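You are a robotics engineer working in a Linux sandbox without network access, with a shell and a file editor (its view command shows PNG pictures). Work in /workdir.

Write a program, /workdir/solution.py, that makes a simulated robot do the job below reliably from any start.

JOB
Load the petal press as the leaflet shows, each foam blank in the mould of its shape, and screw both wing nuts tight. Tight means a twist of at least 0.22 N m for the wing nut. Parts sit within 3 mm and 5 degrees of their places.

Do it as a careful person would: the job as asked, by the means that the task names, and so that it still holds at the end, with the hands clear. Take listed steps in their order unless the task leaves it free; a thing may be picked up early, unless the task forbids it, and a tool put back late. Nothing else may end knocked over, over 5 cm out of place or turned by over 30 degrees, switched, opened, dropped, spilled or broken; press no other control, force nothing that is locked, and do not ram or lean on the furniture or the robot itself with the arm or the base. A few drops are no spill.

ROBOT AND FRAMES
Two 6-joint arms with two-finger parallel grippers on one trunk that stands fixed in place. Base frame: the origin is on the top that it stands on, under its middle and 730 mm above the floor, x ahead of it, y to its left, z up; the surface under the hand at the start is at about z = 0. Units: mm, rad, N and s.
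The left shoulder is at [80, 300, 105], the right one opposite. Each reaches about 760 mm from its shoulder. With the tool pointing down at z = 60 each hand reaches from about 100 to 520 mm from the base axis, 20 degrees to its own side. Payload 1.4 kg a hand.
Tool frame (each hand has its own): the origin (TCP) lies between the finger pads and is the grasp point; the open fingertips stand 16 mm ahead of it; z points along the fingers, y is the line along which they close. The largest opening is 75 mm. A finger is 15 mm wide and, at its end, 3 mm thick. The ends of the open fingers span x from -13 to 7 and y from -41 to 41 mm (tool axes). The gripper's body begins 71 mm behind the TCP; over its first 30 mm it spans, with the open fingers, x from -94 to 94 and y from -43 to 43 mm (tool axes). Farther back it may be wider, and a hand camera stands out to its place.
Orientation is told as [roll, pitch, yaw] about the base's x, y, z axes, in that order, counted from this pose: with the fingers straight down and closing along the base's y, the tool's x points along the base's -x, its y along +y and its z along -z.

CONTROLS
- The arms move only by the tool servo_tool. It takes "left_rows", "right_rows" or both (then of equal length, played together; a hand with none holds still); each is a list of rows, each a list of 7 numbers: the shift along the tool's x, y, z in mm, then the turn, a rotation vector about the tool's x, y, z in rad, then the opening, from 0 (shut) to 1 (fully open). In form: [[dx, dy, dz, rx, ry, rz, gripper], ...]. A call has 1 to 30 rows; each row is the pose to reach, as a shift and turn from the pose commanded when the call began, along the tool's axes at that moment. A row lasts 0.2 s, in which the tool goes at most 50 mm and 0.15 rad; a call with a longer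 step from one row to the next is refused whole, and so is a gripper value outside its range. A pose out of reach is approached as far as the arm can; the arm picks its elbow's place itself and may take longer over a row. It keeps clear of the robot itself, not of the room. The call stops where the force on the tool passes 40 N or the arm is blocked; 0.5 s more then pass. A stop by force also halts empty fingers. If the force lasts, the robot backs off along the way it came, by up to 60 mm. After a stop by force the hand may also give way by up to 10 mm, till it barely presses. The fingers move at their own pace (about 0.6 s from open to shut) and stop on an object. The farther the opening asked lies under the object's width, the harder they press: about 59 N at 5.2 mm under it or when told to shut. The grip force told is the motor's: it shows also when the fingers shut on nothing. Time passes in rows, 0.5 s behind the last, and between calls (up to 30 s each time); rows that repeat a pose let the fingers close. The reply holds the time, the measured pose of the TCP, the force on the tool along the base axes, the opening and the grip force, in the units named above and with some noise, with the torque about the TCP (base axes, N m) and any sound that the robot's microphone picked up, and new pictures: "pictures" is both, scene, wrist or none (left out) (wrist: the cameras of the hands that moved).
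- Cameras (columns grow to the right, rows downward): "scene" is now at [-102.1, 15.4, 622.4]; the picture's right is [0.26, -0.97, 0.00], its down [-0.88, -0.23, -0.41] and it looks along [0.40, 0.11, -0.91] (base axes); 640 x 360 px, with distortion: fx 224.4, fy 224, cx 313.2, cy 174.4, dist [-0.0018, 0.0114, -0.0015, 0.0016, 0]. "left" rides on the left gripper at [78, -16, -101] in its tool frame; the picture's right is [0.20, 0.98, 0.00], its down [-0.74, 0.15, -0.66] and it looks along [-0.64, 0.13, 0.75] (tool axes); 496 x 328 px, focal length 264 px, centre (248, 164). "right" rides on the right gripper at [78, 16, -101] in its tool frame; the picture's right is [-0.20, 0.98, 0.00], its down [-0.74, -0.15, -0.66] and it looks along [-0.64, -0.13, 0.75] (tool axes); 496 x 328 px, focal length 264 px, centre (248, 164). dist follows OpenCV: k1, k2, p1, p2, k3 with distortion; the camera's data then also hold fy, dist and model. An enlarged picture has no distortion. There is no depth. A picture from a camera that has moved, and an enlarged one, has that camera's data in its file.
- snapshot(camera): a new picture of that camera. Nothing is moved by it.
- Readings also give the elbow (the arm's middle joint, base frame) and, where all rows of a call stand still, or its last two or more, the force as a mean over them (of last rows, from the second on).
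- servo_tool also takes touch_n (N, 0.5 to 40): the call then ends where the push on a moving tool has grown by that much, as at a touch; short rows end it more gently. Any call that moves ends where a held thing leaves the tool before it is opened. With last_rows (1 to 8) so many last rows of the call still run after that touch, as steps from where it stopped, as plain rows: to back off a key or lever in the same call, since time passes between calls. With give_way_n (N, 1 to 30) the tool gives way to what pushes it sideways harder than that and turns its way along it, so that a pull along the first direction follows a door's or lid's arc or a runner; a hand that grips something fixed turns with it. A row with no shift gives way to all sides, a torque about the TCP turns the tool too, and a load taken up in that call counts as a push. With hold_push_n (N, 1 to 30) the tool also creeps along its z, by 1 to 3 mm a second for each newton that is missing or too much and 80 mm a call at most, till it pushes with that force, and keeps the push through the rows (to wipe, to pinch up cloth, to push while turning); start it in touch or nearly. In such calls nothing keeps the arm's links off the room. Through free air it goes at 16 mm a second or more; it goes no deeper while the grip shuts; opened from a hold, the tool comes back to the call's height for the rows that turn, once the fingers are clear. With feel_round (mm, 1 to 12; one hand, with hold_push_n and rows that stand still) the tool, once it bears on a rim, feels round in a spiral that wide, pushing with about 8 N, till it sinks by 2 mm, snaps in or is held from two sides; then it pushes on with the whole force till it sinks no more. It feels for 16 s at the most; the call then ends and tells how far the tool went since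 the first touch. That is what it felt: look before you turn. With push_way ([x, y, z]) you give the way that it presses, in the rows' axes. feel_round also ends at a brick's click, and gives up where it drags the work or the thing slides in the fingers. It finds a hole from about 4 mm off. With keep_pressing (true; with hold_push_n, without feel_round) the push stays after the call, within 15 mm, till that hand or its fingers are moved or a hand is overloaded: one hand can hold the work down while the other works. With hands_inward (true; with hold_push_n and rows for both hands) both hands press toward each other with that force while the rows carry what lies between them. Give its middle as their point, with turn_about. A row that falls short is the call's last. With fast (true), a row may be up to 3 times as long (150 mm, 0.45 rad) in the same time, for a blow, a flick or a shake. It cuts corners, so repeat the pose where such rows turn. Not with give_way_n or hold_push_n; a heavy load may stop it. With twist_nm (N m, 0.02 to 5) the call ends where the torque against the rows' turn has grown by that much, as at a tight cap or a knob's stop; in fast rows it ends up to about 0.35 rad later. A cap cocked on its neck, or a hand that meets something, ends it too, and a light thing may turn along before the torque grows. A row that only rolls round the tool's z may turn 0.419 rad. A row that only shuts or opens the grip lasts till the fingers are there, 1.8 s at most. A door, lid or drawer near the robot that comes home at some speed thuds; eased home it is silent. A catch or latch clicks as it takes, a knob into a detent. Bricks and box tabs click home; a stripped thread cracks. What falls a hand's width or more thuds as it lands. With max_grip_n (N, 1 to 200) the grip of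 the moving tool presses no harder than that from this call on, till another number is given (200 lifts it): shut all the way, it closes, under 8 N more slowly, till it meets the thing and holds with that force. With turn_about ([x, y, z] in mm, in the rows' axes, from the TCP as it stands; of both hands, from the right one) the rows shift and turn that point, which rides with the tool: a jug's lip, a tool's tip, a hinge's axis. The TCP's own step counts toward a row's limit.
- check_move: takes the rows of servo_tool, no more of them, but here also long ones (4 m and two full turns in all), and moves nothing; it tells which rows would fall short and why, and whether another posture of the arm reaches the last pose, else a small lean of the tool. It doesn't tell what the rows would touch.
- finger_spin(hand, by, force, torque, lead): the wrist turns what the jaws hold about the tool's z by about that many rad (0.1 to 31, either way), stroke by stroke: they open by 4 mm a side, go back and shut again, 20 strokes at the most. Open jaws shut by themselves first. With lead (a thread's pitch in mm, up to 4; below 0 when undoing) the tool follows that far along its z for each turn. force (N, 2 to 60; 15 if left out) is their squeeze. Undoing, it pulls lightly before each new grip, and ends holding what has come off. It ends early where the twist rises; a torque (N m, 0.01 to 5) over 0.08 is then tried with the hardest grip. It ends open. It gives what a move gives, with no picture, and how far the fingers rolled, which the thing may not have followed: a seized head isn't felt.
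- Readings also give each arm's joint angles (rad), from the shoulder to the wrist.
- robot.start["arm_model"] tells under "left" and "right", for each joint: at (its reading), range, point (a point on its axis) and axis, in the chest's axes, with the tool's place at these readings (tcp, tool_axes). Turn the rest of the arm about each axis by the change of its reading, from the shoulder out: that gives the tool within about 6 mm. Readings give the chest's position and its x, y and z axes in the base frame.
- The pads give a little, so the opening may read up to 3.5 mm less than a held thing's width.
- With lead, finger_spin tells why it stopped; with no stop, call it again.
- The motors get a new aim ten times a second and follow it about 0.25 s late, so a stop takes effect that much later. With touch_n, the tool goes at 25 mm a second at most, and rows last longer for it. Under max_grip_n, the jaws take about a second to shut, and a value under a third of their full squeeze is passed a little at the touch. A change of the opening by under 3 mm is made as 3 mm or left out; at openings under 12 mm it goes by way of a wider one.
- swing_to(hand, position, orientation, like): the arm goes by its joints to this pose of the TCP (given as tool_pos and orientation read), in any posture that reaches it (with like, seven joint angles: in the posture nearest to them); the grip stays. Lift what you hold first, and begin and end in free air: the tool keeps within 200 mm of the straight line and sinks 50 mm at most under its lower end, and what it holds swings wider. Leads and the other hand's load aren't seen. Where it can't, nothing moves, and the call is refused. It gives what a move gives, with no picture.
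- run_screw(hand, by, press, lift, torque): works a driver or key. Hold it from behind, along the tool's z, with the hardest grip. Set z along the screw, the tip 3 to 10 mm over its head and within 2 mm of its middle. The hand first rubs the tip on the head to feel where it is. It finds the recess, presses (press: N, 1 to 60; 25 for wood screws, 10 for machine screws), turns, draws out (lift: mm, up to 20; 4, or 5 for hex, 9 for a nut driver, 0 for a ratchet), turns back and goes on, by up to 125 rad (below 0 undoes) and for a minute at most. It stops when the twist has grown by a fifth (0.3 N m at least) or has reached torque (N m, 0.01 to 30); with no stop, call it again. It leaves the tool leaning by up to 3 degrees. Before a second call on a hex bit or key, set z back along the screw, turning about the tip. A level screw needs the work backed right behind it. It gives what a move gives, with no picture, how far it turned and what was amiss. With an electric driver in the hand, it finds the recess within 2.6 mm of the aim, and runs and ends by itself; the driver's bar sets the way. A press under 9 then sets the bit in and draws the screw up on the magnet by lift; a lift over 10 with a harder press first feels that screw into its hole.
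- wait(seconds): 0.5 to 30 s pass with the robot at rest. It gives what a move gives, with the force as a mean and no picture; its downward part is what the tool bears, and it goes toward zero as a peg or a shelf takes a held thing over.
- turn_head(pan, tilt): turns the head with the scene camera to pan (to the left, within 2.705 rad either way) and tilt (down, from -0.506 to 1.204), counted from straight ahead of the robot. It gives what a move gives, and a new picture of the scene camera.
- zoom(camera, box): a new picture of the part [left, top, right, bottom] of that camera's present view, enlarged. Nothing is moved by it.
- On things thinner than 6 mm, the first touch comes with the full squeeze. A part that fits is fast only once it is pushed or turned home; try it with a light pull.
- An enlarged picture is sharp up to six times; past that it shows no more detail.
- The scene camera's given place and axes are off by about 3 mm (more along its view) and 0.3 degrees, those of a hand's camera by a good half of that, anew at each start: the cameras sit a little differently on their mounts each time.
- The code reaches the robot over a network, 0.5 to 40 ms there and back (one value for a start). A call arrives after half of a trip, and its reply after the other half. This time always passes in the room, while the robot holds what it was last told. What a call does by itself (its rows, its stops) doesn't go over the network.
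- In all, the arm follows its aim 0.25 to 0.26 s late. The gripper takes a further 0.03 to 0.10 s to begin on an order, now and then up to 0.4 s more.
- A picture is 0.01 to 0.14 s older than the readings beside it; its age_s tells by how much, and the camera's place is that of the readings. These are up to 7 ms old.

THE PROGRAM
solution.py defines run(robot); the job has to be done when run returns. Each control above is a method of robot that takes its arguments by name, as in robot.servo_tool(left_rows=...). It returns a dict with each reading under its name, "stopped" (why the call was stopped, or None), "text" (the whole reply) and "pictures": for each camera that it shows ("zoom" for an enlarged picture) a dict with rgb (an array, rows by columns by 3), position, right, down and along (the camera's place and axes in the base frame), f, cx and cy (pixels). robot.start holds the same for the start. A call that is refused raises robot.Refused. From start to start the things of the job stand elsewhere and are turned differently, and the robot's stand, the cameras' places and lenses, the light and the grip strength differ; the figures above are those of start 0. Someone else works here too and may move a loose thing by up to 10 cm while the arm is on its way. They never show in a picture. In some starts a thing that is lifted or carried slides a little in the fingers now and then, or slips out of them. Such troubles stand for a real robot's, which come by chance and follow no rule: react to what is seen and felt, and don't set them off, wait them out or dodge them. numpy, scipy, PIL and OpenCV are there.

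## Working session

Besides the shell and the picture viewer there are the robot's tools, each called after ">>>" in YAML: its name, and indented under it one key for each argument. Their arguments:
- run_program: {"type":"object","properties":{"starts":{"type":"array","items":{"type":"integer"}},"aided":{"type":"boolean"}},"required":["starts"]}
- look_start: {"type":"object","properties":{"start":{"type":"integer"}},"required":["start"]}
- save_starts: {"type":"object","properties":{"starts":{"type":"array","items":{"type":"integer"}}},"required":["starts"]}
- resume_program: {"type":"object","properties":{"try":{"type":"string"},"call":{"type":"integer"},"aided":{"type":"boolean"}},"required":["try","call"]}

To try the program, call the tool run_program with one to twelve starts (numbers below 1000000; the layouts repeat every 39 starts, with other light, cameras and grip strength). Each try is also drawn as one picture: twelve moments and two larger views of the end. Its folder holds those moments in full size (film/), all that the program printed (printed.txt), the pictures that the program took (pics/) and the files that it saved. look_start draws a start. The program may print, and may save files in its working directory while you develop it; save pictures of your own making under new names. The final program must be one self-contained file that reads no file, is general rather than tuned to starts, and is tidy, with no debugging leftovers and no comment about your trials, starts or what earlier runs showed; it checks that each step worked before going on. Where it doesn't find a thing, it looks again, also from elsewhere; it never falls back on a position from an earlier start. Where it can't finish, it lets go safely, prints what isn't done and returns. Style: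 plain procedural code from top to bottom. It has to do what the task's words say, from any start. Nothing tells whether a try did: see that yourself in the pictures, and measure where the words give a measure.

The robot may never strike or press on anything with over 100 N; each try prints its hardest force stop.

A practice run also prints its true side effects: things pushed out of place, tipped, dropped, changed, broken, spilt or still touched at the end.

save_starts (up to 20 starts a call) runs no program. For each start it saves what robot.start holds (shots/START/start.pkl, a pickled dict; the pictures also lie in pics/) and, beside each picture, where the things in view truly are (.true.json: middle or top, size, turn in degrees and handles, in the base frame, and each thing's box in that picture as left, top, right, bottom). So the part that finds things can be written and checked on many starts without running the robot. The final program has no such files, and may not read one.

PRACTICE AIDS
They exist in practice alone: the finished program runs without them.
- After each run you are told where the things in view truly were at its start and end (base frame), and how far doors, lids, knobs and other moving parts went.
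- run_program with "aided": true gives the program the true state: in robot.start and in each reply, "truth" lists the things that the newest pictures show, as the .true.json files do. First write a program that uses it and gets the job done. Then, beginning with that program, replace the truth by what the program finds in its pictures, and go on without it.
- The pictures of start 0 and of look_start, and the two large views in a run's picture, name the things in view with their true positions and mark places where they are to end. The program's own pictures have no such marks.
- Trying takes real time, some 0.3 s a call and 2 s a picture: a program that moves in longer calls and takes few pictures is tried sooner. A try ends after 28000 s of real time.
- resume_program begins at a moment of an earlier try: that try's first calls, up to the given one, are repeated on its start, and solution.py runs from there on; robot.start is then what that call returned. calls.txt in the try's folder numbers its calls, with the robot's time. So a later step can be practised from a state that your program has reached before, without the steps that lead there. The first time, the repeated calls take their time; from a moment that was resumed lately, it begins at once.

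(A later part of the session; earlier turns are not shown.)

```bash
cd /workdir && cat src/1_geometry.py src/2_models.py src/3_filter.py
```

```text
"""Loads the petal press in the leaflet's order and screws both wing nuts tight.

The head camera surveys the table, and the hand cameras measure each thing before it is taken and each
place before something is put there. Every picture is fitted with a wire model of the thing. One Kalman
filter turns these fits into the poses of the things and the errors of the arms and cameras.

Units: mm, rad, N. A pose is a 4 x 4 matrix. A thing's frame lies in the middle of its underside, with x
along its length and z up.
"""
from contextlib import suppress
from functools import lru_cache
from itertools import product
from types import SimpleNamespace

import cv2
import numpy as np
from scipy.linalg import block_diag
from scipy.sparse.csgraph import dijkstra
from scipy.spatial import ConvexHull
from scipy.spatial.transform import Rotation

DEG = np.pi / 180
HANDS = ("left", "right")
S = SimpleNamespace()  # all that the program knows of the robot and the table


class Setback(Exception):
    """A step has gone wrong and has to be begun again."""


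class Slip(Setback):
    """A thing has left the fingers."""


# ---------------------------------------------------------------- poses and solids

def pose(place=(0, 0, 0), turn=(0, 0, 0)):
    T = np.eye(4)
    T[:3, :3] = cv2.Rodrigues(np.asarray(turn, float))[0]
    T[:3, 3] = place
    return T


def frame(place, *axes):
    T = pose(place)
    T[:3, :3] = np.transpose(axes)
    return T


def shift(x=0, y=0, z=0):
    return pose((x, y, z))


def turn(x=0, y=0, z=0):
    return pose(turn=(x, y, z))


def inv(T):
    return frame(-T[:3, 3] @ T[:3, :3], *T[:3, :3])


def apply(T, points):
    return np.asarray(points, float) @ T[:3, :3].T + T[:3, 3]


def nudge(T, d):
    """T after a shift and turn d along its own axes."""
    return T @ pose(d[:3], d[3:])


def between(A, B):
    """The shift and turn along A's axes that lead from A to B."""
    D = inv(A) @ B
    return np.r_[D[:3, 3], Rotation.from_matrix(D[:3, :3]).as_rotvec()]


def heading(T):
    return np.arctan2(T[1, 0], T[0, 0])


def norm(v):
    return np.linalg.norm(v, axis=-1)


def oval(a, b, power=1.0, corners=20):
    t = np.arange(corners) * 2 * np.pi / corners
    return np.c_[a * np.cos(t), b * np.sign(np.sin(t)) * np.abs(np.sin(t)) ** power]


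def solid(corners, spacing=3.0):
    """A convex body: its planes, and points along its edges with the tangent and the two faces' normals."""
    corners = np.array(list(corners), float)
    hull = ConvexHull(corners)
    edges = []
    for face, (triangle, neighbours) in enumerate(zip(hull.simplices, hull.neighbors)):
        for k, other in enumerate(neighbours):
            n1, n2 = hull.equations[face, :3], hull.equations[other, :3]
            if other > face and n1 @ n2 < 0.9999:
                a, b = corners[np.delete(triangle, k)]
                count = max(1, round(norm(b - a) / spacing))
                edges += [[*(a + (b - a) * (i + 0.5) / count), *((b - a) / norm(b - a)), *n1, *n2]
                          for i in range(count)]
    return SimpleNamespace(planes=np.unique(hull.equations.round(6), axis=0), edges=np.array(edges), corners=corners,
                           low=corners.min(axis=0)[:, None], high=corners.max(axis=0)[:, None])


def box(xs, ys, zs, spacing=3.0):
    return solid(product(xs, ys, zs), spacing)


def prism(outline, z0, z1, spacing=3.0):
    return solid([(x, y, z) for x, y in outline for z in (z0, z1)], spacing)


def rim(outline, z):
    """Edge points round a hole in a level face."""
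    along = np.roll(outline, -1, axis=0) - outline
    tx, ty = (along / norm(along)[:, None]).T
    zero = np.zeros(len(outline))
    return np.c_[outline + along / 2, zero + z, tx, ty, zero, zero, zero, zero + 1, -ty, tx, zero]


def shape(solids, rims=()):
    edges = np.vstack([s.edges for s in solids] + list(rims))
    corners = np.vstack([s.corners for s in solids])
    points = np.vstack([corners, edges[:, :3]])
    return SimpleNamespace(solids=solids, edges=edges, corners=corners, points=points, radius=norm(corners).max(),
                           probes=points[np.unique(np.round(points / 4), axis=0, return_index=True)[1]])


def outside(body, points):
    """How far each point lies outside a shape, at the least."""
    return np.min([(points @ s.planes[:, :3].T + s.planes[:, 3]).max(axis=1) for s in body.solids], axis=0)


def gap(a, A, b, B):
    """The distance between shape a at pose A and shape b at pose B, 30 mm at the most."""
    D, least = inv(A) @ B, 30.0
    for body, points in ((a, apply(D, b.probes)), (b, apply(inv(D), a.probes))):
        columns = np.ascontiguousarray(points.T)
        for part in body.solids:
            near = columns[:, np.maximum(part.low - columns, columns - part.high).max(axis=0) < least]
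            least = (part.planes[:, :3] @ near + part.planes[:, 3:]).max(axis=0).min(initial=least)
    return least


def hidden(body, eye, points, margin):
    """Which points the shape, grown by margin, hides from the eye (all in the shape's frame)."""
    result = np.zeros(len(points), bool)
    for s in body.solids:
        a = s.planes[:, :3] @ eye + s.planes[:, 3] - margin
        b = points @ s.planes[:, :3].T + s.planes[:, 3] - margin
        t = a / np.where(a == b, 1e-9, a - b)
        enter = np.where((a > 0) & (b <= 0), t, 0).max(axis=1, initial=0)
        leave = np.where((a <= 0) & (b > 0), t, 1).min(axis=1, initial=1)
        result |= ~((a > 0) & (b > 0)).any(axis=1) & (enter < leave)
    return result


# ---------------------------------------------------------------- the kit

LAYERS = (("blue", "leaf"), ("orange", "lily"), ("teal", "tulip"))  # the leaflet's moulds and blanks, bottom up
STACK = ["base", *(name for colour, blank in LAYERS for name in (colour + " mould", blank, colour + " cover")), "bar"]
BLANKS = {"leaf": (44.5, 17.0, 2.0), "lily": (40.5, 19.5, 1.37), "tulip": (32.5, 21.0, 0.95)}
STUD_X, STUD_R, STUD_TOP = 70.0, 4.0, 118.0
BASE_H, PLATE_H, BAR_H, BLANK_H, WASHER_H = 14.0, 12.0, 14.0, 3.0, 2.0
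BOARD_H, PEDESTAL_H, HOLLOW = 6.0, 14.0, 3.5
HUB_R, HUB_H, PITCH = 8.25, 11.65, 1.25
THREAD_TOP, NUT_SEAT = 109.3, 102.0  # a nut slides on freely down to the first and is screwed down to the second
WING = ((8, 3.2), (13.8, 4.7), (19.6, 12.8), (18.7, 19.2), (17.5, 20.7), (15.7, 21.4), (12.3, 21.1), (10.9, 20.2),
        (6.8, 11.2))  # a wing's outline: radius, height
TIGHT = 0.22
FLAT = ("blank", "washer")


def plate_shape(width, height, rims=()):
    holes = [rim(oval(4.9, 4.9) + (x, 0), height) for x in (-STUD_X, STUD_X)]
    return shape([box((-85, 85), (-width / 2, width / 2), (0, height))], holes + list(rims))


@lru_cache(maxsize=None)
def blank_shape(name, width):
    a, _, power = BLANKS[name]
    return shape([prism(oval(a, width / 2, power), 0, BLANK_H)])


def kit_shapes():
    studs = [prism(oval(STUD_R, STUD_R, corners=16) + (x, 0), BASE_H, STUD_TOP) for x in (-STUD_X, STUD_X)]
    wings = [solid([(x, side * r, z) for r, z in WING for x in (-1.65, 1.65)], 1.5) for side in (-1, 1)]
    shapes = {"base": shape([box((-100, 100), (-50, 50), (0, BASE_H))] + studs), "bar": plate_shape(48, BAR_H)}
    for colour, blank in LAYERS:
        a, b, power = BLANKS[blank]
        shapes[colour + " mould"] = plate_shape(56, PLATE_H, [rim(oval(a + 1, b + 1, power), PLATE_H)])
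        shapes[colour + " cover"] = plate_shape(56, PLATE_H)
        shapes[blank] = blank_shape(blank, 2 * b)
    for k in "12":
        shapes["washer " + k] = shape([prism(oval(12, 12, corners=36), 0, WASHER_H)], [rim(oval(4.7, 4.7), WASHER_H)])
        shapes["nut " + k] = shape([prism(oval(HUB_R, HUB_R, corners=32), 0, HUB_H, 1.5)] + wings)
    return shapes


SHAPES = kit_shapes()


def grip_width(name):
    return 2 * SHAPES[name].points[:, 1].max()


def on_ends(grasp):
    """Whether a tool pose in a thing's frame closes along its z, as on the hub of a nut that lies on its side."""
    return abs(grasp[2, 1]) > 0.7


def open_width(name, grasp=np.eye(4)):
    return 46 if on_ends(grasp) else round(min(grip_width(name) + 14, FULL_OPENING))


def kind_of(name):
    return "blank" if name in BLANKS else name.split()[0] if name.startswith(("base", "washer", "nut")) else "plate"


# ---------------------------------------------------------------- the robot

# Joints, the same way round for both arms: base yaw, shoulder, elbow and wrist pitch, wrist yaw, roll.
ARM_FOOT = {"left": np.array([60.0, 300.0, 0.0]), "right": np.array([60.0, -300.0, 0.0])}
SHOULDER_OUT, SHOULDER_UP, UPPER_ARM, WRIST_LINK = 20.1, 104.9, 264.0, 74.0
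FOREARM, FOREARM_BEND = np.hypot(245.0, 60.0), np.arctan2(60.0, 245.0)
WRIST_IN_TOOL = np.array([-44.0, 0.0, -166.3])
JOINT_LOW = np.array([-2.55, -1.536, 0.035, -1.536, -1.536, -2.059])
JOINT_HIGH = np.array([2.55, 2.059, 3.054, 1.536, 1.536, 2.059])
FULL_OPENING, FINGERTIP = 75.0, 16.0
FINGER = ((13.4, -5.3, -0.3, 2.5), (-13.15, -30.0, 0.8, 7.2), (-56.0, -61.5, 2.5, 25.1))  # z, rear x, inner, outer y
MOUNT = {hand: shift(77.6, 16.1 * side, -101.2) @ turn(z=0.204 * side) @ turn(y=-0.7163) @ turn(z=np.pi / 2)
         for hand, side in zip(HANDS, (-1, 1))}  # the hand cameras in the tool frames
HAND_BODY = shape([box((-94, 8), (-48, 48), (-101, -64), 8)])
DOWN = turn(y=np.pi)  # the tool pointing straight down


@lru_cache(maxsize=None)
def finger_shape(opening, spacing=3.0):
    levels = [[(x, opening / 2 + y, z) for x in (rear, 6.5) for y in (inner, outer)]
              for z, rear, inner, outer in FINGER]
    fingers = shape([solid(np.array(a + b) * (1, side, 1), spacing)
                     for a, b in zip(levels, levels[1:]) for side in (-1, 1)])
    fingers.edges = fingers.edges[(np.abs(fingers.edges[:, 5]) > 0.1) | (fingers.edges[:, 2] > 0)]  # not the seams
    return fingers


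@lru_cache(maxsize=None)
def hand_shape(hand, opening):
    """Fingers, body, wrist motor and camera, for keeping clear of things."""
    y = MOUNT[hand][1, 3]
    parts = [box((-94, 8), (-58, 58), (-101, -56), 8), box((-80, -8), (-36, 36), (-205, -101), 12),
             box((58, 96), (y - 19, y + 19), (-122, -82), 8), box((0, 70), (y - 14, y + 14), (-135, -100), 12)]
    return shape(finger_shape(opening, 5.0).solids + parts)


def other_hand(hand):
    return HANDS[hand == "left"]


def nearer_hand(T):
    return min(HANDS, key=lambda hand: norm(T[:3, 3] - ARM_FOOT[hand]))


def arm_points(hand, q):
    """Shoulder, elbow, wrist pitch joint and wrist centre."""
    out, up = np.array([np.cos(q[0]), np.sin(q[0]), 0]), np.array([0, 0, 1.0])
    points = [ARM_FOOT[hand] + SHOULDER_OUT * out + SHOULDER_UP * up]
    for length, angle in ((UPPER_ARM, q[1]), (FOREARM, q[1] + q[2] - FOREARM_BEND), (WRIST_LINK, q[1] + q[2] + q[3])):
        points.append(points[-1] + length * (np.sin(angle) * out + np.cos(angle) * up))
    return np.array(points)


def arm_shape(hand, q):
    """The arm's pillar and links in the base frame."""
    joints = np.vstack([ARM_FOOT[hand], arm_points(hand, q)])
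    ball = np.array([c for c in product((-1, 0, 1), repeat=3) if any(c)])
    ball = ball / norm(ball)[:, None]
    return shape([solid(np.vstack([a + r * ball, b + r * ball]), 40)
                  for a, b, r in zip(joints, joints[1:], (55, 55, 50, 50))])


def forward(hand, q):
    T = turn(z=q[0]) @ turn(y=q[1] + q[2] + q[3]) @ turn(x=-q[4]) @ turn(z=q[5])
    T[:3, 3] = arm_points(hand, q)[-1] - T[:3, :3] @ WRIST_IN_TOOL
    return T


def backward(hand, T):
    """The joint angles for a tool pose; the arm is stretched out where the pose is too far away."""
    wrist = apply(T, WRIST_IN_TOOL) - ARM_FOOT[hand]
    yaw = np.arctan2(wrist[1], wrist[0])
    M = turn(z=-yaw) @ T
    pitch = np.arctan2(M[0, 2], M[2, 2]) % (2 * np.pi)
    out = np.hypot(*wrist[:2]) - SHOULDER_OUT - WRIST_LINK * np.sin(pitch)
    up = wrist[2] - SHOULDER_UP - WRIST_LINK * np.cos(pitch)
    bend = np.arccos(np.clip((out ** 2 + up ** 2 - UPPER_ARM ** 2 - FOREARM ** 2) / (2 * UPPER_ARM * FOREARM), -1, 1))
    shoulder = np.arctan2(out, up) - np.arctan2(FOREARM * np.sin(bend), UPPER_ARM + FOREARM * np.cos(bend))
    elbow = bend + FOREARM_BEND
    return np.array([yaw, shoulder, elbow, pitch - shoulder - elbow, np.arcsin(np.clip(M[1, 2], -1, 1)),
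                     np.arctan2(M[1, 0], M[1, 1])])


def joint_room(q):
    """How far the joints are from their limits, and the arm from being stretched out or over its own foot."""
    out = (arm_points("left", np.r_[0, q[1:]])[-1] - ARM_FOOT["left"])[0]
    return min((q - JOINT_LOW).min(), (JOINT_HIGH - q).min(), q[2] - FOREARM_BEND - 0.35, (out - 50) / 300)


def read_pose(reply, hand):
    T = pose(reply[hand + "_tool_pos"])
    T[:3, :3] = Rotation.from_euler("xyz", reply[hand + "_orientation"]).as_matrix() @ DOWN[:3, :3]
    return T


# ---------------------------------------------------------------- the filter

# A joint's true angle differs from its reading by its zero, by its backlash and sag, and by a rest, its play.
BACKLASH = np.array([0.15, 0.04, 0.02, 0.045, 0.07, 0.03]) * DEG
SAG = np.array([0.0, 0.27, 0.2, 0.2, 0.13, 0.06]) * DEG
PLAY = np.array([0.09, 0.09, 0.09, 0.13, 0.11, 0.15]) * DEG
HOME = np.array([0, 25, 75, 80, 0, 0]) * DEG  # here the TCP's place is read truly


def spread(x, y, z, roll, pitch, yaw):
    """Standard deviations of a pose, from mm and degrees."""
    return np.array([x, y, z, roll * DEG, pitch * DEG, yaw * DEG])


def reset_state(key, sigma):
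    """Starts an estimate anew: zero, with these standard deviations and no ties to the others."""
    if key not in S.slot:
        S.slot[key] = np.arange(len(sigma)) + len(S.x)
        S.x, S.P = np.r_[S.x, np.zeros(len(sigma))], block_diag(S.P, np.eye(len(sigma)))
    k = S.slot[key]
    S.x[k] = S.P[k, :] = S.P[:, k] = 0
    S.P[k, k] = np.square(sigma)


def start_filter():
    S.slot, S.x, S.P, S.things = {}, np.zeros(0), np.zeros((0, 0)), {}
    reset_state("scene", spread(3, 3, 7, 0.35, 0.35, 0.35))
    for hand in HANDS:
        reset_state(hand + " zeros", np.array([0.7, 0.8, 0.8, 3.2, 2.0, 2.5]) * DEG)
        reset_state(hand + " foot", (30, 20, 15))
        reset_state(hand + " sag", np.array([0.01, 0.2, 0.3, 0.15, 0.12, 0.1]) * DEG)
        reset_state(hand + " backlash", BACKLASH / 2)
        reset_state(hand + " play", PLAY)
        reset_state(hand + " mount", spread(1.5, 1.5, 3, 0.25, 0.25, 0.25))
        insist(lambda x: (tool_at(hand, HOME, x) - forward(hand, HOME))[:3, 3], (2, 1.5, 2), hand)


def joint_errors(hand, q, x):
    """What the true joint angles have beyond the read ones."""
    zeros, sag, backlash, play = (x[S.slot[hand + key]] for key in (" zeros", " sag", " backlash", " play"))
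    pitch = q[1] + q[2] + q[3]
    wrist = np.sin(pitch) * np.cos(q[4])
    elbow = np.sin(q[1] + q[2] - FOREARM_BEND) + 0.4 * wrist
    roll = np.sin(pitch) * np.sin(q[5]) - np.cos(pitch) * np.sin(q[4]) * np.cos(q[5])
    load = np.r_[0, 1.3 * np.sin(q[1]) + elbow, elbow,
                 np.tanh([wrist / 0.3, np.cos(pitch) * np.sin(q[4]) / 0.25, roll / 0.5])]
    return zeros + (SAG + sag) * load - (BACKLASH + backlash) * S.arms[hand].slack + play


def tool_at(hand, q, x=None):
    x = S.x if x is None else x
    return pose(x[S.slot[hand + " foot"]]) @ forward(hand, q + joint_errors(hand, q, x))


def tool_pose(hand, x=None):
    return tool_at(hand, S.arms[hand].q, x)


def joints_for(hand, T):
    """The joint readings at which the tool truly stands at T."""
    q = backward(hand, pose(-S.x[S.slot[hand + " foot"]]) @ T)
    return q - joint_errors(hand, q - joint_errors(hand, q, S.x), S.x)


def holder_pose(holder, x):
    """The pose of what a thing moves with: a hand, the press's base or, as None, the table."""
    return tool_pose(holder, x) if holder in HANDS else thing_pose(holder, x) if holder else np.eye(4)


def held_pose(name, x=None):
    """A thing's pose in the frame of its holder."""
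    return nudge(S.things[name].anchor, (S.x if x is None else x)[S.slot[name]])


def thing_pose(name, x=None):
    return holder_pose(S.things[name].holder, x) @ held_pose(name, x)


def shape_of(name):
    """A thing's shape as it is now: fingers squash a foam blank."""
    holder = S.things[name].holder
    if name in BLANKS and holder in HANDS:
        return blank_shape(name, round(2 * max(S.arms[holder].opening, 10)) / 2 + 0.3)
    return SHAPES[name]


def eye_pose(view, x=None):
    x = S.x if x is None else x
    if view.camera == "scene":
        return nudge(view.given, x[S.slot["scene"]])
    return nudge(tool_pose(view.camera, x) @ MOUNT[view.camera], x[S.slot[view.camera + " mount"]])


def jacobian(function, *owners):
    """The derivative of function(x) by the states of these things, hands or the head."""
    owners = {*owners, *(S.things[name].holder for name in owners if name in S.things)}
    keys = [key for key in S.slot if key in owners or key.split()[0] in owners & set(HANDS)]
    here = function(S.x)
    J = np.zeros((len(here), len(S.x)))
    for i in np.concatenate([S.slot[key] for key in keys]):
        x = S.x.copy()
        x[i] += 1e-5
        J[:, i] = (function(x) - here) / 1e-5
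    return J


def pose_jacobian(function, *owners):
    here = function(S.x)
    return jacobian(lambda x: between(here, function(x)), *owners)


def update(J, information, pull, floor=0):
    """A Kalman update by a measurement of J x, given as its information and information times residual."""
    gain = S.P @ J.T @ np.linalg.inv(np.eye(len(J)) + information @ (J @ S.P @ J.T + floor))
    S.x = S.x + gain @ pull
    S.P = S.P - gain @ information @ J @ S.P
    S.P = (S.P + S.P.T) / 2


def insist(residual, sigma, *owners):
    """Tells the filter that residual(x) is zero within sigma."""
    information = np.diag(1 / np.square(sigma))
    update(jacobian(residual, *owners), information, -information @ residual(S.x))


def loosen(key, sigma):
    S.P[S.slot[key], S.slot[key]] += np.square(sigma)


def set_thing(name, T, sigma, holder=None):
    S.things[name] = SimpleNamespace(anchor=T, holder=holder)
    reset_state(name, sigma)


def attach(name, holder):
    """From now on the thing moves with this holder."""
    def local(x):
        return inv(holder_pose(holder, x)) @ thing_pose(name, x)

    F = np.eye(len(S.x))
    F[S.slot[name]] = pose_jacobian(local, name, holder)
    S.things[name] = SimpleNamespace(anchor=local(S.x), holder=holder)
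    S.x[S.slot[name]] = 0
    S.P = F @ S.P @ F.T


def note_joints(hand, q):
    """Takes new joint readings; a joint that has moved has a new play."""
    arm = S.arms[hand]
    kept = np.exp(-np.abs(q - arm.q) / 0.08)
    k = S.slot[hand + " play"]
    S.x[k] *= kept
    S.P[k, :] *= kept[:, None]
    S.P[:, k] *= kept
    loosen(hand + " play", PLAY * np.sqrt(1 - kept ** 2))
    arm.slack = np.clip(arm.slack + (q - arm.q) / (0.15 * DEG), -1, 1)
    arm.q = q
```

```bash
cd /workdir && cat src/4_vision.py src/6_survey.py
```

```text
# ---------------------------------------------------------------- fitting models to pictures

NO_FIT = SimpleNamespace(quality=0.0, merit=-np.inf)


def as_view(camera, picture):
    given = frame(picture["position"], picture["right"], picture["down"], picture["along"])
    given[:3, :3] = Rotation.from_matrix(given[:3, :3]).as_matrix()
    return SimpleNamespace(camera=camera, given=given, rgb=picture["rgb"], f=picture["f"], blurred={},
                           centre=np.array([picture["cx"], picture["cy"]]), size=np.array(picture["rgb"].shape[1::-1]))


def project(view, points):
    """Pixels of points in the camera's frame."""
    return view.centre + view.f * points[..., :2] / np.maximum(points[..., 2:], 1)


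def in_picture(view, pixels, margin=3):
    return ((pixels > margin) & (pixels < view.size - margin)).all(axis=-1)


def snapshot(hand):
    return as_view(hand, S.robot.snapshot(camera=hand)["pictures"][hand])


def zoom(camera, points):
    """An enlarged picture that holds these points of the base frame, or None if they are out of view."""
    lens = S.lenses[camera]
    pixels = project(lens, apply(inv(eye_pose(lens)), points))
    if not in_picture(lens, pixels.mean(axis=0), -10):
        return None
    low, high = pixels.min(axis=0), pixels.max(axis=0)
    half = lens.size / 2 * np.clip(((high - low + 8) / lens.size).max(), 1 / (6 if camera == "scene" else 2.2), 1)
    middle = np.clip((low + high) / 2, half, lens.size - half)
    corners = [int(v) for v in (*np.ceil(middle - half), *np.floor(middle + half))]
    return as_view(camera, S.robot.zoom(camera=camera, box=corners)["pictures"]["zoom"])


def blurred(view, sigma):
    if sigma not in view.blurred:
        view.blurred[sigma] = cv2.GaussianBlur(view.rgb.astype(np.float32), (0, 0), sigma)
    return view.blurred[sigma]


def sample(image, pixels):
    grid = (pixels - 0.5).astype(np.float32).reshape(len(pixels), -1, 2)
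    values = cv2.remap(image, grid[..., 0], grid[..., 1], cv2.INTER_LINEAR, borderMode=cv2.BORDER_REPLICATE)
    return values.reshape(pixels.shape[:-1] + image.shape[2:])


def blockers_for(view, name):
    """The shapes that may hide a thing, each with its pose in the camera's frame."""
    sunk = shift(z=-2 * (name in BLANKS))  # the moulds' shapes have no hollows
    found = [(shape_of(other), sunk @ thing_pose(other)) for other in S.things if other != name]
    for hand in HANDS:
        opening = round(S.arms[hand].opening)
        if hand != view.camera:
            found += [(hand_shape(hand, opening), tool_pose(hand)), (arm_shape(hand, S.arms[hand].q), np.eye(4))]
        else:
            found += [(HAND_BODY, tool_pose(hand))] + [(finger_shape(opening), tool_pose(hand))] * (name != "fingers")
    back = inv(eye_pose(view))
    return [(body, back @ T) for body, T in found]


def visible_edges(view, body, Z, blockers):
    """The edge points of a shape at pose Z in the camera's frame that show, and whether each is on its outline."""
    eye, E = inv(Z)[:3, 3], body.edges
    facing = [((eye - E[:, :3]) * E[:, k:k + 3]).sum(axis=1) > 0 for k in (6, 9)]
    on_outline = facing[0] != facing[1]
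    sharp = (E[:, 6:9] * E[:, 9:12]).sum(axis=1) < 0.5
    k = np.flatnonzero((on_outline | facing[0] & sharp) & (apply(Z, E[:, :3])[:, 2] > 20))
    k = k[in_picture(view, project(view, apply(Z, E[k, :3])))]
    k = k[~hidden(body, eye, E[k, :3], -0.3)]
    for other, B in blockers:
        k = k[~hidden(other, inv(B)[:3, 3], apply(inv(B) @ Z, E[k, :3]), 0.3)]
    return E[k], on_outline[k]


def edge_pixels(view, edges, Z):
    """The pixels of edge points, their outward normals in the picture, and how the pixels move with the pose."""
    points = apply(Z, edges[:, :3])
    pixels = project(view, points)
    lens = np.zeros((len(points), 2, 3))
    lens[:, 0, 0] = lens[:, 1, 1] = 1
    lens[:, :, 2] = -points[:, :2] / points[:, 2:]
    G = lens @ Z[:3, :3] * (view.f / points[:, 2])[:, None, None]
    tangent = np.einsum("nij,nj->ni", G, edges[:, 3:6])
    normal = tangent[:, ::-1] * (1, -1) / np.maximum(norm(tangent), 1e-9)[:, None]
    outward = np.einsum("ni,nij,nj->n", normal, G, edges[:, 6:9] + edges[:, 9:12])
    motion = np.concatenate([G, np.cross(edges[:, None, :3], G)], 2)
    return pixels, normal * np.where(outward < 0, -1, 1)[:, None], motion


def nearest_edges(view, pixels, normals, reach):
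    """How far along each normal the likeliest edge lies, and how clear it is (0 to 1)."""
    steps = np.arange(-np.ceil(reach) - 1.5, np.ceil(reach) + 1.6, 0.5)
    line = pixels[:, None] + steps[:, None] * normals[:, None]
    aside = normals[:, None, ::-1] * (1, -1)
    colours = sum(sample(blurred(view, 0.7), line + k * aside) for k in (-1, 0, 1)) / 3
    slope, steps = norm(colours[:, 2:] - colours[:, :-2]), steps[2:-2]
    before, here, after = slope[:, :-2], slope[:, 1:-1], slope[:, 2:]
    likely = ((here >= before) & (here > after) & (here > 2)) * np.sqrt(here) * np.exp(-(steps / reach) ** 2)
    best = np.arange(len(pixels)), likely.argmax(axis=1)
    a, b, c = before[best], here[best], after[best]
    offsets = steps[best[1]] + 0.25 * np.clip((a - c) / np.minimum(a - 2 * b + c, -1e-6), -1, 1)
    faint = np.minimum(36, 0.3 * (colours.mean(axis=(1, 2)) + 15))  # in the shade, fainter edges count
    return offsets, (likely[best] > 0) * b ** 2 / (b ** 2 + faint)


def edge_maps(view, sigma):
    """For eight directions of the normal, how clear an edge there is near each pixel."""
    dx, dy = (cv2.Sobel(blurred(view, 1.0), cv2.CV_32F, *order) / 8 for order in ((1, 0), (0, 1)))
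    slopes = [norm(dx * np.cos(a) + dy * np.sin(a)) for a in np.arange(8) * np.pi / 8]
    clear = [np.maximum(slopes[k] - slopes[k - 4], 0) ** 2 for k in range(8)]
    size = np.ones((2 * round(sigma) + 1,) * 2)
    return np.array([cv2.GaussianBlur(cv2.dilate(c / (c + 40), size), (0, 0), sigma) for c in clear])


def likely_starts(view, edges, weights, Z, prior):
    """Changes of the pose Z, drawn from the prior, that lay the edges on edges of the picture."""
    pixels, normals, G = edge_pixels(view, edges, Z)
    doubt = np.median(np.sqrt(np.einsum("nij,jk,nik->n", G, prior, G)))
    starts = np.zeros((1, 6))
    if doubt < 2:
        return starts
    few = slice(None, None, 1 + len(edges) // 160)
    bins = np.round(np.arctan2(normals[few, 1], normals[few, 0]) * 8 / np.pi).astype(int) % 8
    root, random = np.linalg.cholesky(prior), np.random.default_rng(0)
    for width in (1.3, 0.4, 0.15):
        draws = np.vstack([starts, (starts[:, None] + width * random.normal(size=(len(starts), 3000 // len(starts), 6)))
                          .reshape(-1, 6)])
        moved = pixels[few] + np.einsum("nij,mj->mni", G[few], draws @ root.T)
        u, v = np.moveaxis(np.clip(moved, 0, view.size - 1).astype(int), -1, 0)
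        maps = edge_maps(view, np.clip(doubt * width / 8, 0.7, 4))
        scores = maps[bins, v, u] @ weights[few] / weights[few].sum() - 0.004 * (draws ** 2).sum(axis=1)
        chosen = []
        while len(chosen) < (20 if width > 0.2 else 5) and scores.max() > -1:
            chosen.append(scores.argmax())
            scores[np.abs(moved[:, ::8] - moved[chosen[-1], ::8]).max(axis=(1, 2)) < 2 + doubt * width / 4] = -1
        starts = draws[chosen]
    return np.vstack([np.zeros(6), starts @ root.T])


def refine(view, body, Z, prior, blockers, d):
    """Fits the edges from the change d of the pose Z on; blur may swell or shrink the outline a little."""
    stiffness = block_diag(np.linalg.inv(prior), 1 / 0.35 ** 2)
    for reach in (6, 4, 3, 2, 1.5, 1.5):
        if reach in (6, 2):
            edges, on_outline = visible_edges(view, body, nudge(Z, d), blockers)
            if len(edges) < 8:
                return NO_FIT
            weights = np.where(on_outline, 1, 0.5)
        pixels, normals, G = edge_pixels(view, edges, nudge(Z, d))
        offsets, clear = nearest_edges(view, pixels, normals, reach)
        J, change = np.c_[np.einsum("ni,nij->nj", normals, G), on_outline], np.zeros(7)
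        for scale in np.geomspace(reach, max(0.6, reach / 4), 5):
            w = 0.5 * weights * clear / (1 + ((offsets - J @ change) / scale) ** 2) ** 2
            H = (J.T * w) @ J
            change = np.linalg.solve(H + stiffness, (J.T * w) @ offsets - stiffness[:, :6] @ d)
        d = between(Z, nudge(nudge(Z, d), change[:6]))
    quality = np.average(clear / (1 + (offsets - J @ change) ** 4), weights=weights)
    information = H[:6, :6] - np.outer(H[6, :6], H[6, :6]) / (H[6, 6] + stiffness[6, 6])
    return SimpleNamespace(d=d, information=information, pull=(stiffness[:6, :6] + information) @ d, quality=quality,
                           count=len(edges),  #D
                           merit=quality - 0.004 * d @ stiffness[:6, :6] @ d)


def fit(view, body, Z, prior, blockers):
    edges, on_outline = visible_edges(view, body, Z, blockers)
    if len(edges) < 8:
        return NO_FIT
    starts = likely_starts(view, edges, np.where(on_outline, 1, 0.5), Z, prior)
    return max((refine(view, body, Z, prior, blockers, d) for d in starts), key=lambda f: f.merit)


def stray(name):
    """How far a thing may have got from where it is thought to be: by a knock, or by sliding in the fingers."""
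    if S.things[name].holder not in HANDS:
        return spread(4, 4, 1, 0.5, 0.5, 2.5)
    return spread(4, 3, 4, 18, 18, 18) if kind_of(name) == "nut" else spread(9, 1, 4, 2, 13, 4)


def observe(view, name, least=0.55):
    """Fits a thing, or the camera's own fingers, in a picture just taken, and learns from it.
    True if it is there, False if it isn't, None if too little of it would show."""
    if view is None:
        return None
    if name == "fingers":
        body, target = finger_shape(S.arms[view.camera].opening), lambda x: tool_pose(view.camera, x)
    else:
        body, target = shape_of(name), lambda x: thing_pose(name, x)

    def relative(x):
        return inv(eye_pose(view, x)) @ target(x)

    J = pose_jacobian(relative, name, view.camera)
    floor = np.diag(spread(0.25, 0.25, 0.3, 0.15, 0.15, 0.1) ** 2)
    Z, prior, blockers = relative(S.x), J @ S.P @ J.T + floor, blockers_for(view, name)
    shown = len(visible_edges(view, body, Z, blockers)[0])
    well_shown = shown > min(0.2 * len(body.edges), 110)
    if shown < 16:
        print(f"   fit {view.camera} {name}: only {shown}")  #D
        return None
    found = fit(view, body, Z, prior, blockers)
    if found.quality < 0.72 and well_shown and name != "fingers":
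        wider = fit(view, body, Z, 4 * prior + np.diag(stray(name) ** 2), blockers)
        found = wider if wider.merit > found.merit + 0.1 else found
    if found.quality < least:
        debug_fit(view, name, body, Z, found, 0)  #D
        return False if well_shown else None
    d = np.linalg.solve(np.linalg.inv(prior) + found.information, found.pull)
    surprise = d @ np.linalg.solve(prior, d)
    debug_fit(view, name, body, Z, found, surprise)  #D
    if surprise > 20 and not well_shown:
        return None
    if surprise > 20 and view.camera != "scene":
        loosen(view.camera + " play", 2 * PLAY)
    if surprise > 50 and name != "fingers":
        loosen(name, np.abs(found.d) * ((1, 1, 0, 0, 0, 1) if name == "base" else 1))
    update(J, found.information, found.pull, floor)
    return True


# ---------------------------------------------------------------- surveying the table

CELL = 2.0  # mm to a pixel of the map, a picture of the table as from straight above
GRID = np.stack(np.meshgrid(np.arange(-90, 660, CELL), np.arange(-630, 780, CELL), [15.0]), axis=-1)[:, :, 0]
COLOURS = {  # log red and log blue over green, and log brightness, against the table's grey; then how far they vary
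    "table": ((0, 0, -0.1), (0.06, 0.06, 0.35)), "wood": ((0.2, -0.37, -0.2), (0.08, 0.12, 0.4)),
    "base": ((-0.06, 0.07, -0.9), (0.12, 0.12, 0.25)), "washer": ((0.05, -0.07, -0.7), (0.11, 0.14, 0.3)),
    "nut": ((0.22, -1.0, -0.9), (0.12, 0.25, 0.8)), "nut, lit": ((0.15, -0.9, -0.2), (0.1, 0.22, 0.35)),
    "nut, glinting": ((-0.01, -0.55, 0.17), (0.075, 0.22, 0.2)), "blue": ((-0.57, 0.46, -0.55), (0.2, 0.15, 0.5)),
    "orange": ((0.46, -0.85, -0.5), (0.11, 0.25, 0.5)), "teal": ((-0.86, 0.02, -0.45), (0.3, 0.12, 0.5)),
    "leaf": ((-1.2, -0.75, -1.0), (0.4, 0.25, 0.5)), "lily": ((-0.02, 0.02, 0.35), (0.08, 0.08, 0.27)),
    "tulip": ((2.2, 0.56, -1.1), (0.7, 0.5, 0.5))}
RESTING = {"base": (0, spread(40, 40, 0.2, 0.05, 0.05, 3)), "plate": (4, spread(40, 40, 3, 4, 2.5, 3)),
           "blank": (10, spread(40, 40, 4, 4, 3, 5)), "washer": (10, spread(40, 40, 4, 2, 2, 1)),
           "nut": (3, spread(40, 40, 3, 5, 5, 8))}  # the height at which things lie, and the doubt about a new find
SWUNG_IN = np.array([0.6, 0.45, 0.85, 0.3, 0, 0])  # the right arm reaching inward, to show the table behind it


def covered(view, bodies):
    """The pixels of a picture that these shapes cover, each given with its pose in the base frame."""
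    mask, back = np.zeros(view.size[::-1], np.uint8), inv(eye_pose(view))
    for body, T in bodies:
        for points in (apply(back @ T, part.corners) for part in body.solids):
            if points[:, 2].max() > 20:
                pixels = project(view, np.maximum(points, (-9e9, -9e9, 20)))
                cv2.fillConvexPoly(mask, cv2.convexHull(pixels.astype(np.int32)), 1)
    return mask


def colour_of(name):
    return "wood" if name == "bar" else name.split()[0]


def tones(rgb):
    logs = np.log(rgb + 4)
    return np.stack([logs[..., 0] - logs[..., 1], logs[..., 2] - logs[..., 1], logs.mean(axis=-1)], axis=-1)


def likeness(rgb, grey, colour):
    """How well each pixel matches a colour, from 0 to 1, in a picture with these tones for the table's grey.
    A channel at full scale is taken to be as much brighter as the colour wants it."""
    distances = []
    for middle, scatter in (COLOURS[key] for key in COLOURS if key.startswith(colour)):
        mix = np.exp([middle[0] + grey[0], 0, middle[1] + grey[1]])
        whole = np.where(rgb > 247, mix * (rgb / mix).max(axis=-1, keepdims=True), rgb)
        distances.append(norm((np.maximum(tones(whole) - grey, (-1.3, -1.0, -1.3)) - middle) / scatter))
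    return np.exp(-np.min(distances, axis=0) ** 2 / 2).astype(np.float32)


def table_map(views):
    """The map of these pictures in tones against the table's grey, which is the commonest pale colour."""
    colours, seen = np.zeros(GRID.shape, np.float32), np.zeros(GRID.shape[:2], bool)
    for view in views:
        bodies = [(MAST_FOOT, pose())]
        for hand in HANDS:
            opening = round(S.arms[hand].opening)
            bodies += [(finger_shape(opening), tool_pose(hand))] if hand == view.camera else [
                (hand_shape(hand, opening), tool_pose(hand)), (arm_shape(hand, S.arms[hand].q), pose())]
        points = apply(inv(eye_pose(view)), GRID)
        pixels = project(view, points)
        shown = in_picture(view, pixels, 1) & (points[..., 2] > 0) & (sample(covered(view, bodies), pixels) == 0)
        fresh = shown & ~seen
        colours[fresh] = sample(blurred(view, 0.6), pixels)[fresh]
        seen |= fresh
    shades = tones(colours)
    some = shades[seen & (norm(GRID[..., :2] - (250, 100)) < 480)]
    some = some[::1 + len(some) // 1500]
    alike = norm((some[:, None] - some) / (0.05, 0.05, 0.25)) < 1
    grey = np.median(some[alike[(alike.sum(axis=1) * np.exp(-(norm(some[:, :2]) / 0.35) ** 2)).argmax()]], axis=0)
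    return SimpleNamespace(rgb=colours, shades=shades - grey, seen=seen, grey=grey)


def at_points(image, points):
    """The values of a map at these points of the base frame."""
    return sample(image.astype(np.float32), (points[..., :2] - GRID[0, 0, :2]) / CELL + 0.5)


def footprint(name, yaw, margin=0.0):
    """A thing's outline on the map, filled and grown by a margin."""
    body = SHAPES[name].solids[0]
    span = np.arange(-(size := int(norm(body.corners[:, :2]).max() / CELL) + 10), size + 1) * CELL
    points = np.stack(np.meshgrid(span, span, [1.0]), axis=-1).reshape(-1, 3)
    sides = body.planes[np.abs(body.planes[:, 2]) < 0.5]
    inside = (apply(turn(z=-yaw), points) @ sides[:, :3].T + sides[:, 3]).max(axis=1) < margin
    return inside.reshape(len(span), -1).astype(np.float32)


def mean_under(image, mask):
    return cv2.filter2D(image, -1, mask / mask.sum(), borderType=cv2.BORDER_CONSTANT)


def candidates(chart, name, least):
    """Poses on the map with a patch of a thing's colour and outline, each with its score, the best first.
    The bar has the colour of the boards and is told by its two holes."""
    kind, seen = kind_of(name), chart.seen.astype(np.float32)
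    like, wood, table = (likeness(chart.rgb, chart.grey, each) * seen for each in (colour_of(name), "wood", "table"))
    ground = np.maximum(wood, table)
    light = cv2.GaussianBlur(chart.shades[..., 2], (0, 0), 0.8)
    around = np.min([at_points(light, GRID[..., :2] + step) for step in oval(9, 9, corners=8)], axis=0)
    holes = cv2.dilate(np.clip((around - light) / 0.5, 0, 1), np.ones((4, 4)))
    inner, outer = (8, 17) if kind == "nut" else (0, 3)
    yaws, scores = np.arange(0, 180, 180 if kind in ("nut", "washer") else 6) * DEG, []
    for yaw in yaws:
        inside, ring = footprint(name, yaw, inner), footprint(name, yaw, outer + 7) - footprint(name, yaw, outer)
        shown = mean_under(seen, inside)
        score = mean_under(like, inside) / (shown + 0.01)
        if name == "bar":
            score *= np.minimum(*(at_points(holes, GRID + side * STUD_X * turn(z=yaw)[:3, 0]) for side in (-1, 1)))
        else:
            score -= mean_under(like, ring)
        if kind in ("nut", "washer"):
            score *= (2.3 if kind == "nut" else 1.4) * np.minimum(1, 1.5 * mean_under(ground, ring))
        scores.append(score * (shown > 0.7) * S.table)
    best, found = np.max(scores, axis=0), []
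    while len(found) < 6 and best.max() > least:
        cell = np.unravel_index(best.argmax(), best.shape)
        found.append((pose(GRID[cell], (0, 0, yaws[np.argmax([score[cell] for score in scores])])), best[cell]))
        print(f"   candidate {name} {best.max():.2f} {GRID[cell][:2]} {heading(found[-1][0]) / DEG:.0f}")  #D
        best[norm(GRID - GRID[cell]) < max(0.8 * SHAPES[name].radius, 20)] = 0
    return found


def has_veins(view, T):
    """Whether the plate whose top is at T bears a cover's fine white lines."""
    face = np.stack(np.meshgrid(np.arange(-45, 46), np.arange(-20, 21), [0]), axis=-1)[:, :, 0]
    points = apply(inv(eye_pose(view)) @ T, face)
    colours = sample(blurred(view, 0.5), project(view, points))
    ground = np.median(colours, axis=(0, 1))
    lines = cv2.morphologyEx(colours[..., ground.argmin()] / ground.max(), cv2.MORPH_TOPHAT, np.ones((9, 9)))
    print(f"   veins {np.percentile(lines, 96):.2f}")  #D
    return np.percentile(lines, 96) > 0.24


def nut_pose(view, chart, T):
    """The pose in which a nut best covers the brass in the picture near T."""
    body, back = SHAPES["nut 1"], inv(eye_pose(view))
    brass = likeness(blurred(view, 0.7), chart.grey, "nut") > 0.3
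    brass &= covered(view, [(shape([prism(oval(27, 27), 0, 17)]), T)]) > 0
    best = (0, T)
    for yaw, (tilt, roll) in product(np.arange(0, 360, 12) * DEG, ((0, 0), (90, 0), (90, 19), (90, -19), (123, 0))):
        rest = turn(z=yaw) @ turn(y=tilt * DEG) @ turn(z=roll * DEG)
        N = shift(*T[:2, 3], T[2, 3] - apply(rest, body.corners)[:, 2].min()) @ rest
        if brass.any() and (mask := covered(view, [(body, N)])).any():
            off = (np.argwhere(brass).mean(axis=0) - np.argwhere(mask).mean(axis=0))[::-1] / view.f * (back @ N)[2, 3]
            slant = (back[:2, :2] - np.outer((back @ N)[:2, 3], back[2, :2]) / (back @ N)[2, 3])
            N = shift(*np.linalg.solve(slant, off)) @ N
            mask = covered(view, [(body, N)]) > 0
            best = max(best, ((mask & brass).sum() / (mask | brass).sum(), N), key=lambda option: option[0])
    print(f"   nut overlap {best[0]:.2f}")  #D
    return best[1]


def resting_pose(view, name, T):
    """Where a thing lies that the map shows at T: the line of sight is followed down to what bears it."""
    eye = eye_pose(view)[:3, 3]
    line = eye + (T[:3, 3] - eye) * np.linspace(0.3, 1.2, 500)[:, None]
    borne = line[:, 2] < RESTING[kind_of(name)][0] + 4
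    for other in (each for each, thing in S.things.items() if each == "base" or thing.holder == "base"):
        borne |= outside(shape(SHAPES[other].solids[:1]), apply(inv(thing_pose(other)) @ shift(z=-4), line)) < 0
    return pose(line[borne.argmax()] - (0, 0, 4), (0, 0, heading(T)))


def is_known(camera, name, T):
    """Whether the line of sight to this pose of a thing goes through the middle of another one of its kind."""
    def middle(each, B):
        return apply(inv(eye_pose(S.lenses[camera])) @ B, SHAPES[each].corners.mean(axis=0))

    line = middle(name, T) / norm(middle(name, T))
    others = [each for each in S.things if each != name and kind_of(each) == kind_of(name) != "blank"]
    return any(norm(np.cross(line, middle(each, thing_pose(each)))) < 15 for each in others)


def recognise(chart, camera, name, least=0.45):
    """Tries the map's candidates for a thing in a close picture each, until its model fits."""
    kind = kind_of(name)
    for T, score in candidates(chart, name, least):
        view = None if is_known(camera, name, T) else zoom(camera, apply(T, 1.4 * SHAPES[name].points * (1, 1, 0.8)))
        if view is None or name.endswith(("mould", "cover")) and has_veins(view, T) != name.endswith("cover"):
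            continue
        T = nut_pose(view, chart, resting_pose(view, name, T)) if kind == "nut" else resting_pose(view, name, T)
        set_thing(name, T, RESTING[kind][1])
        spotted = (inv(eye_pose(view)) @ T)[:3, 3]
        insist(lambda x: (inv(eye_pose(view, x)) @ thing_pose(name, x))[:3, 3] - spotted, (3, 3, 40), name, camera)
        if observe(view, name, np.clip(1.15 - score, 0.45, 0.65)) and not is_known(camera, name, thing_pose(name)):
            return True
        del S.things[name]
    return False


def head_map():
    """The map as the head camera sees it, from nine enlarged pictures."""
    size = S.lenses["scene"].size
    boxes = [[int(v) for v in np.r_[size * corner, size * corner + 0.36 * size]]
             for corner in product((0, 0.32, 0.64), repeat=2)]
    return table_map([as_view("scene", S.robot.zoom(camera="scene", box=part)["pictures"]["zoom"]) for part in boxes])


def maps_from_everywhere():
    """Maps by the head with the arms in different places, then by the hands, each with its camera."""
    for hand in HANDS:
        park(hand)
    yield head_map(), "scene"
    for hand, side in zip(HANDS, (1, -1)):
        travel(hand, SWUNG_IN * (-side, 1, 1, 1, 1, 1))
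        yield head_map(), "scene"
    for (x, y), (hand, side) in product(((200, 430), (400, 150), (430, 480), (160, 70)), zip(HANDS, (1, -1))):
        for q in viewpoints(hand, np.array([x, y * side, 0.0]), 330)[:1]:
            travel(hand, q, hold=3)
            yield table_map([snapshot(hand)]), hand


def find(*names):
    """Finds these things anew, looking from more and more places, and then at fainter patches.
    False if one stays missing."""
    for name in names:
        S.things.pop(name, None)
    for least in (0.45, 0.25) if names else ():
        for chart, camera in maps_from_everywhere():
            for name in names:
                if name not in S.things:
                    recognise(chart, camera, name, least)
            if all(name in S.things for name in names):
                return True
    return not names


def note_leaflet(chart):
    """Takes from a map where the leaflet leans: the arms keep clear of it, and its drawings aren't taken for things."""
    slope = norm(np.stack(np.gradient(chart.shades[..., 2]), axis=-1))
    printed = np.float32(np.minimum(slope / 0.06, 1) * (norm(chart.shades[..., :2]) < 0.25) * chart.seen)
    strip = cv2.blur(printed, (20, 210))
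    score = (np.roll(strip, -10, axis=1) - np.roll(strip, 10, axis=1)) * (np.abs(GRID[..., 0] - 535) < 75)
    foot = GRID[np.unravel_index(score.argmax(), score.shape)] * (1, 1, 0)
    S.fixtures.append((LEAFLET, pose(foot)))
    print("   leaflet", foot)  #D
    beside = outside(LEAFLET, (GRID - foot).reshape(-1, 3)).reshape(score.shape) > 15
    S.table = beside & (np.abs(GRID[..., 0] - 280) < 320)


def note_ground(chart):
    """Takes from a map where the table (0) and the boards (their height) are bare, and what lies on pedestals."""
    wood, table = (likeness(chart.rgb, chart.grey, colour) > 0.25 for colour in ("wood", "table"))
    S.ground = np.where(chart.seen & (wood | table), wood * BOARD_H, np.nan)
    for name in S.things:
        near = outside(SHAPES[name], apply(inv(thing_pose(name)), GRID.reshape(-1, 3))) < 6
        S.ground[near.reshape(S.ground.shape)] = np.nan
        if kind_of(name) in FLAT:
            insist(lambda x: thing_pose(name, x)[2, [0, 1, 3]] - (0, 0, PEDESTAL_H), (DEG, DEG, 0.5), name)
            outline = 0.6 * SHAPES[name].solids[0].corners[:, :2]
            S.pedestals[name] = (shape([prism(outline, -PEDESTAL_H, 0, 6)]), thing_pose(name))
```

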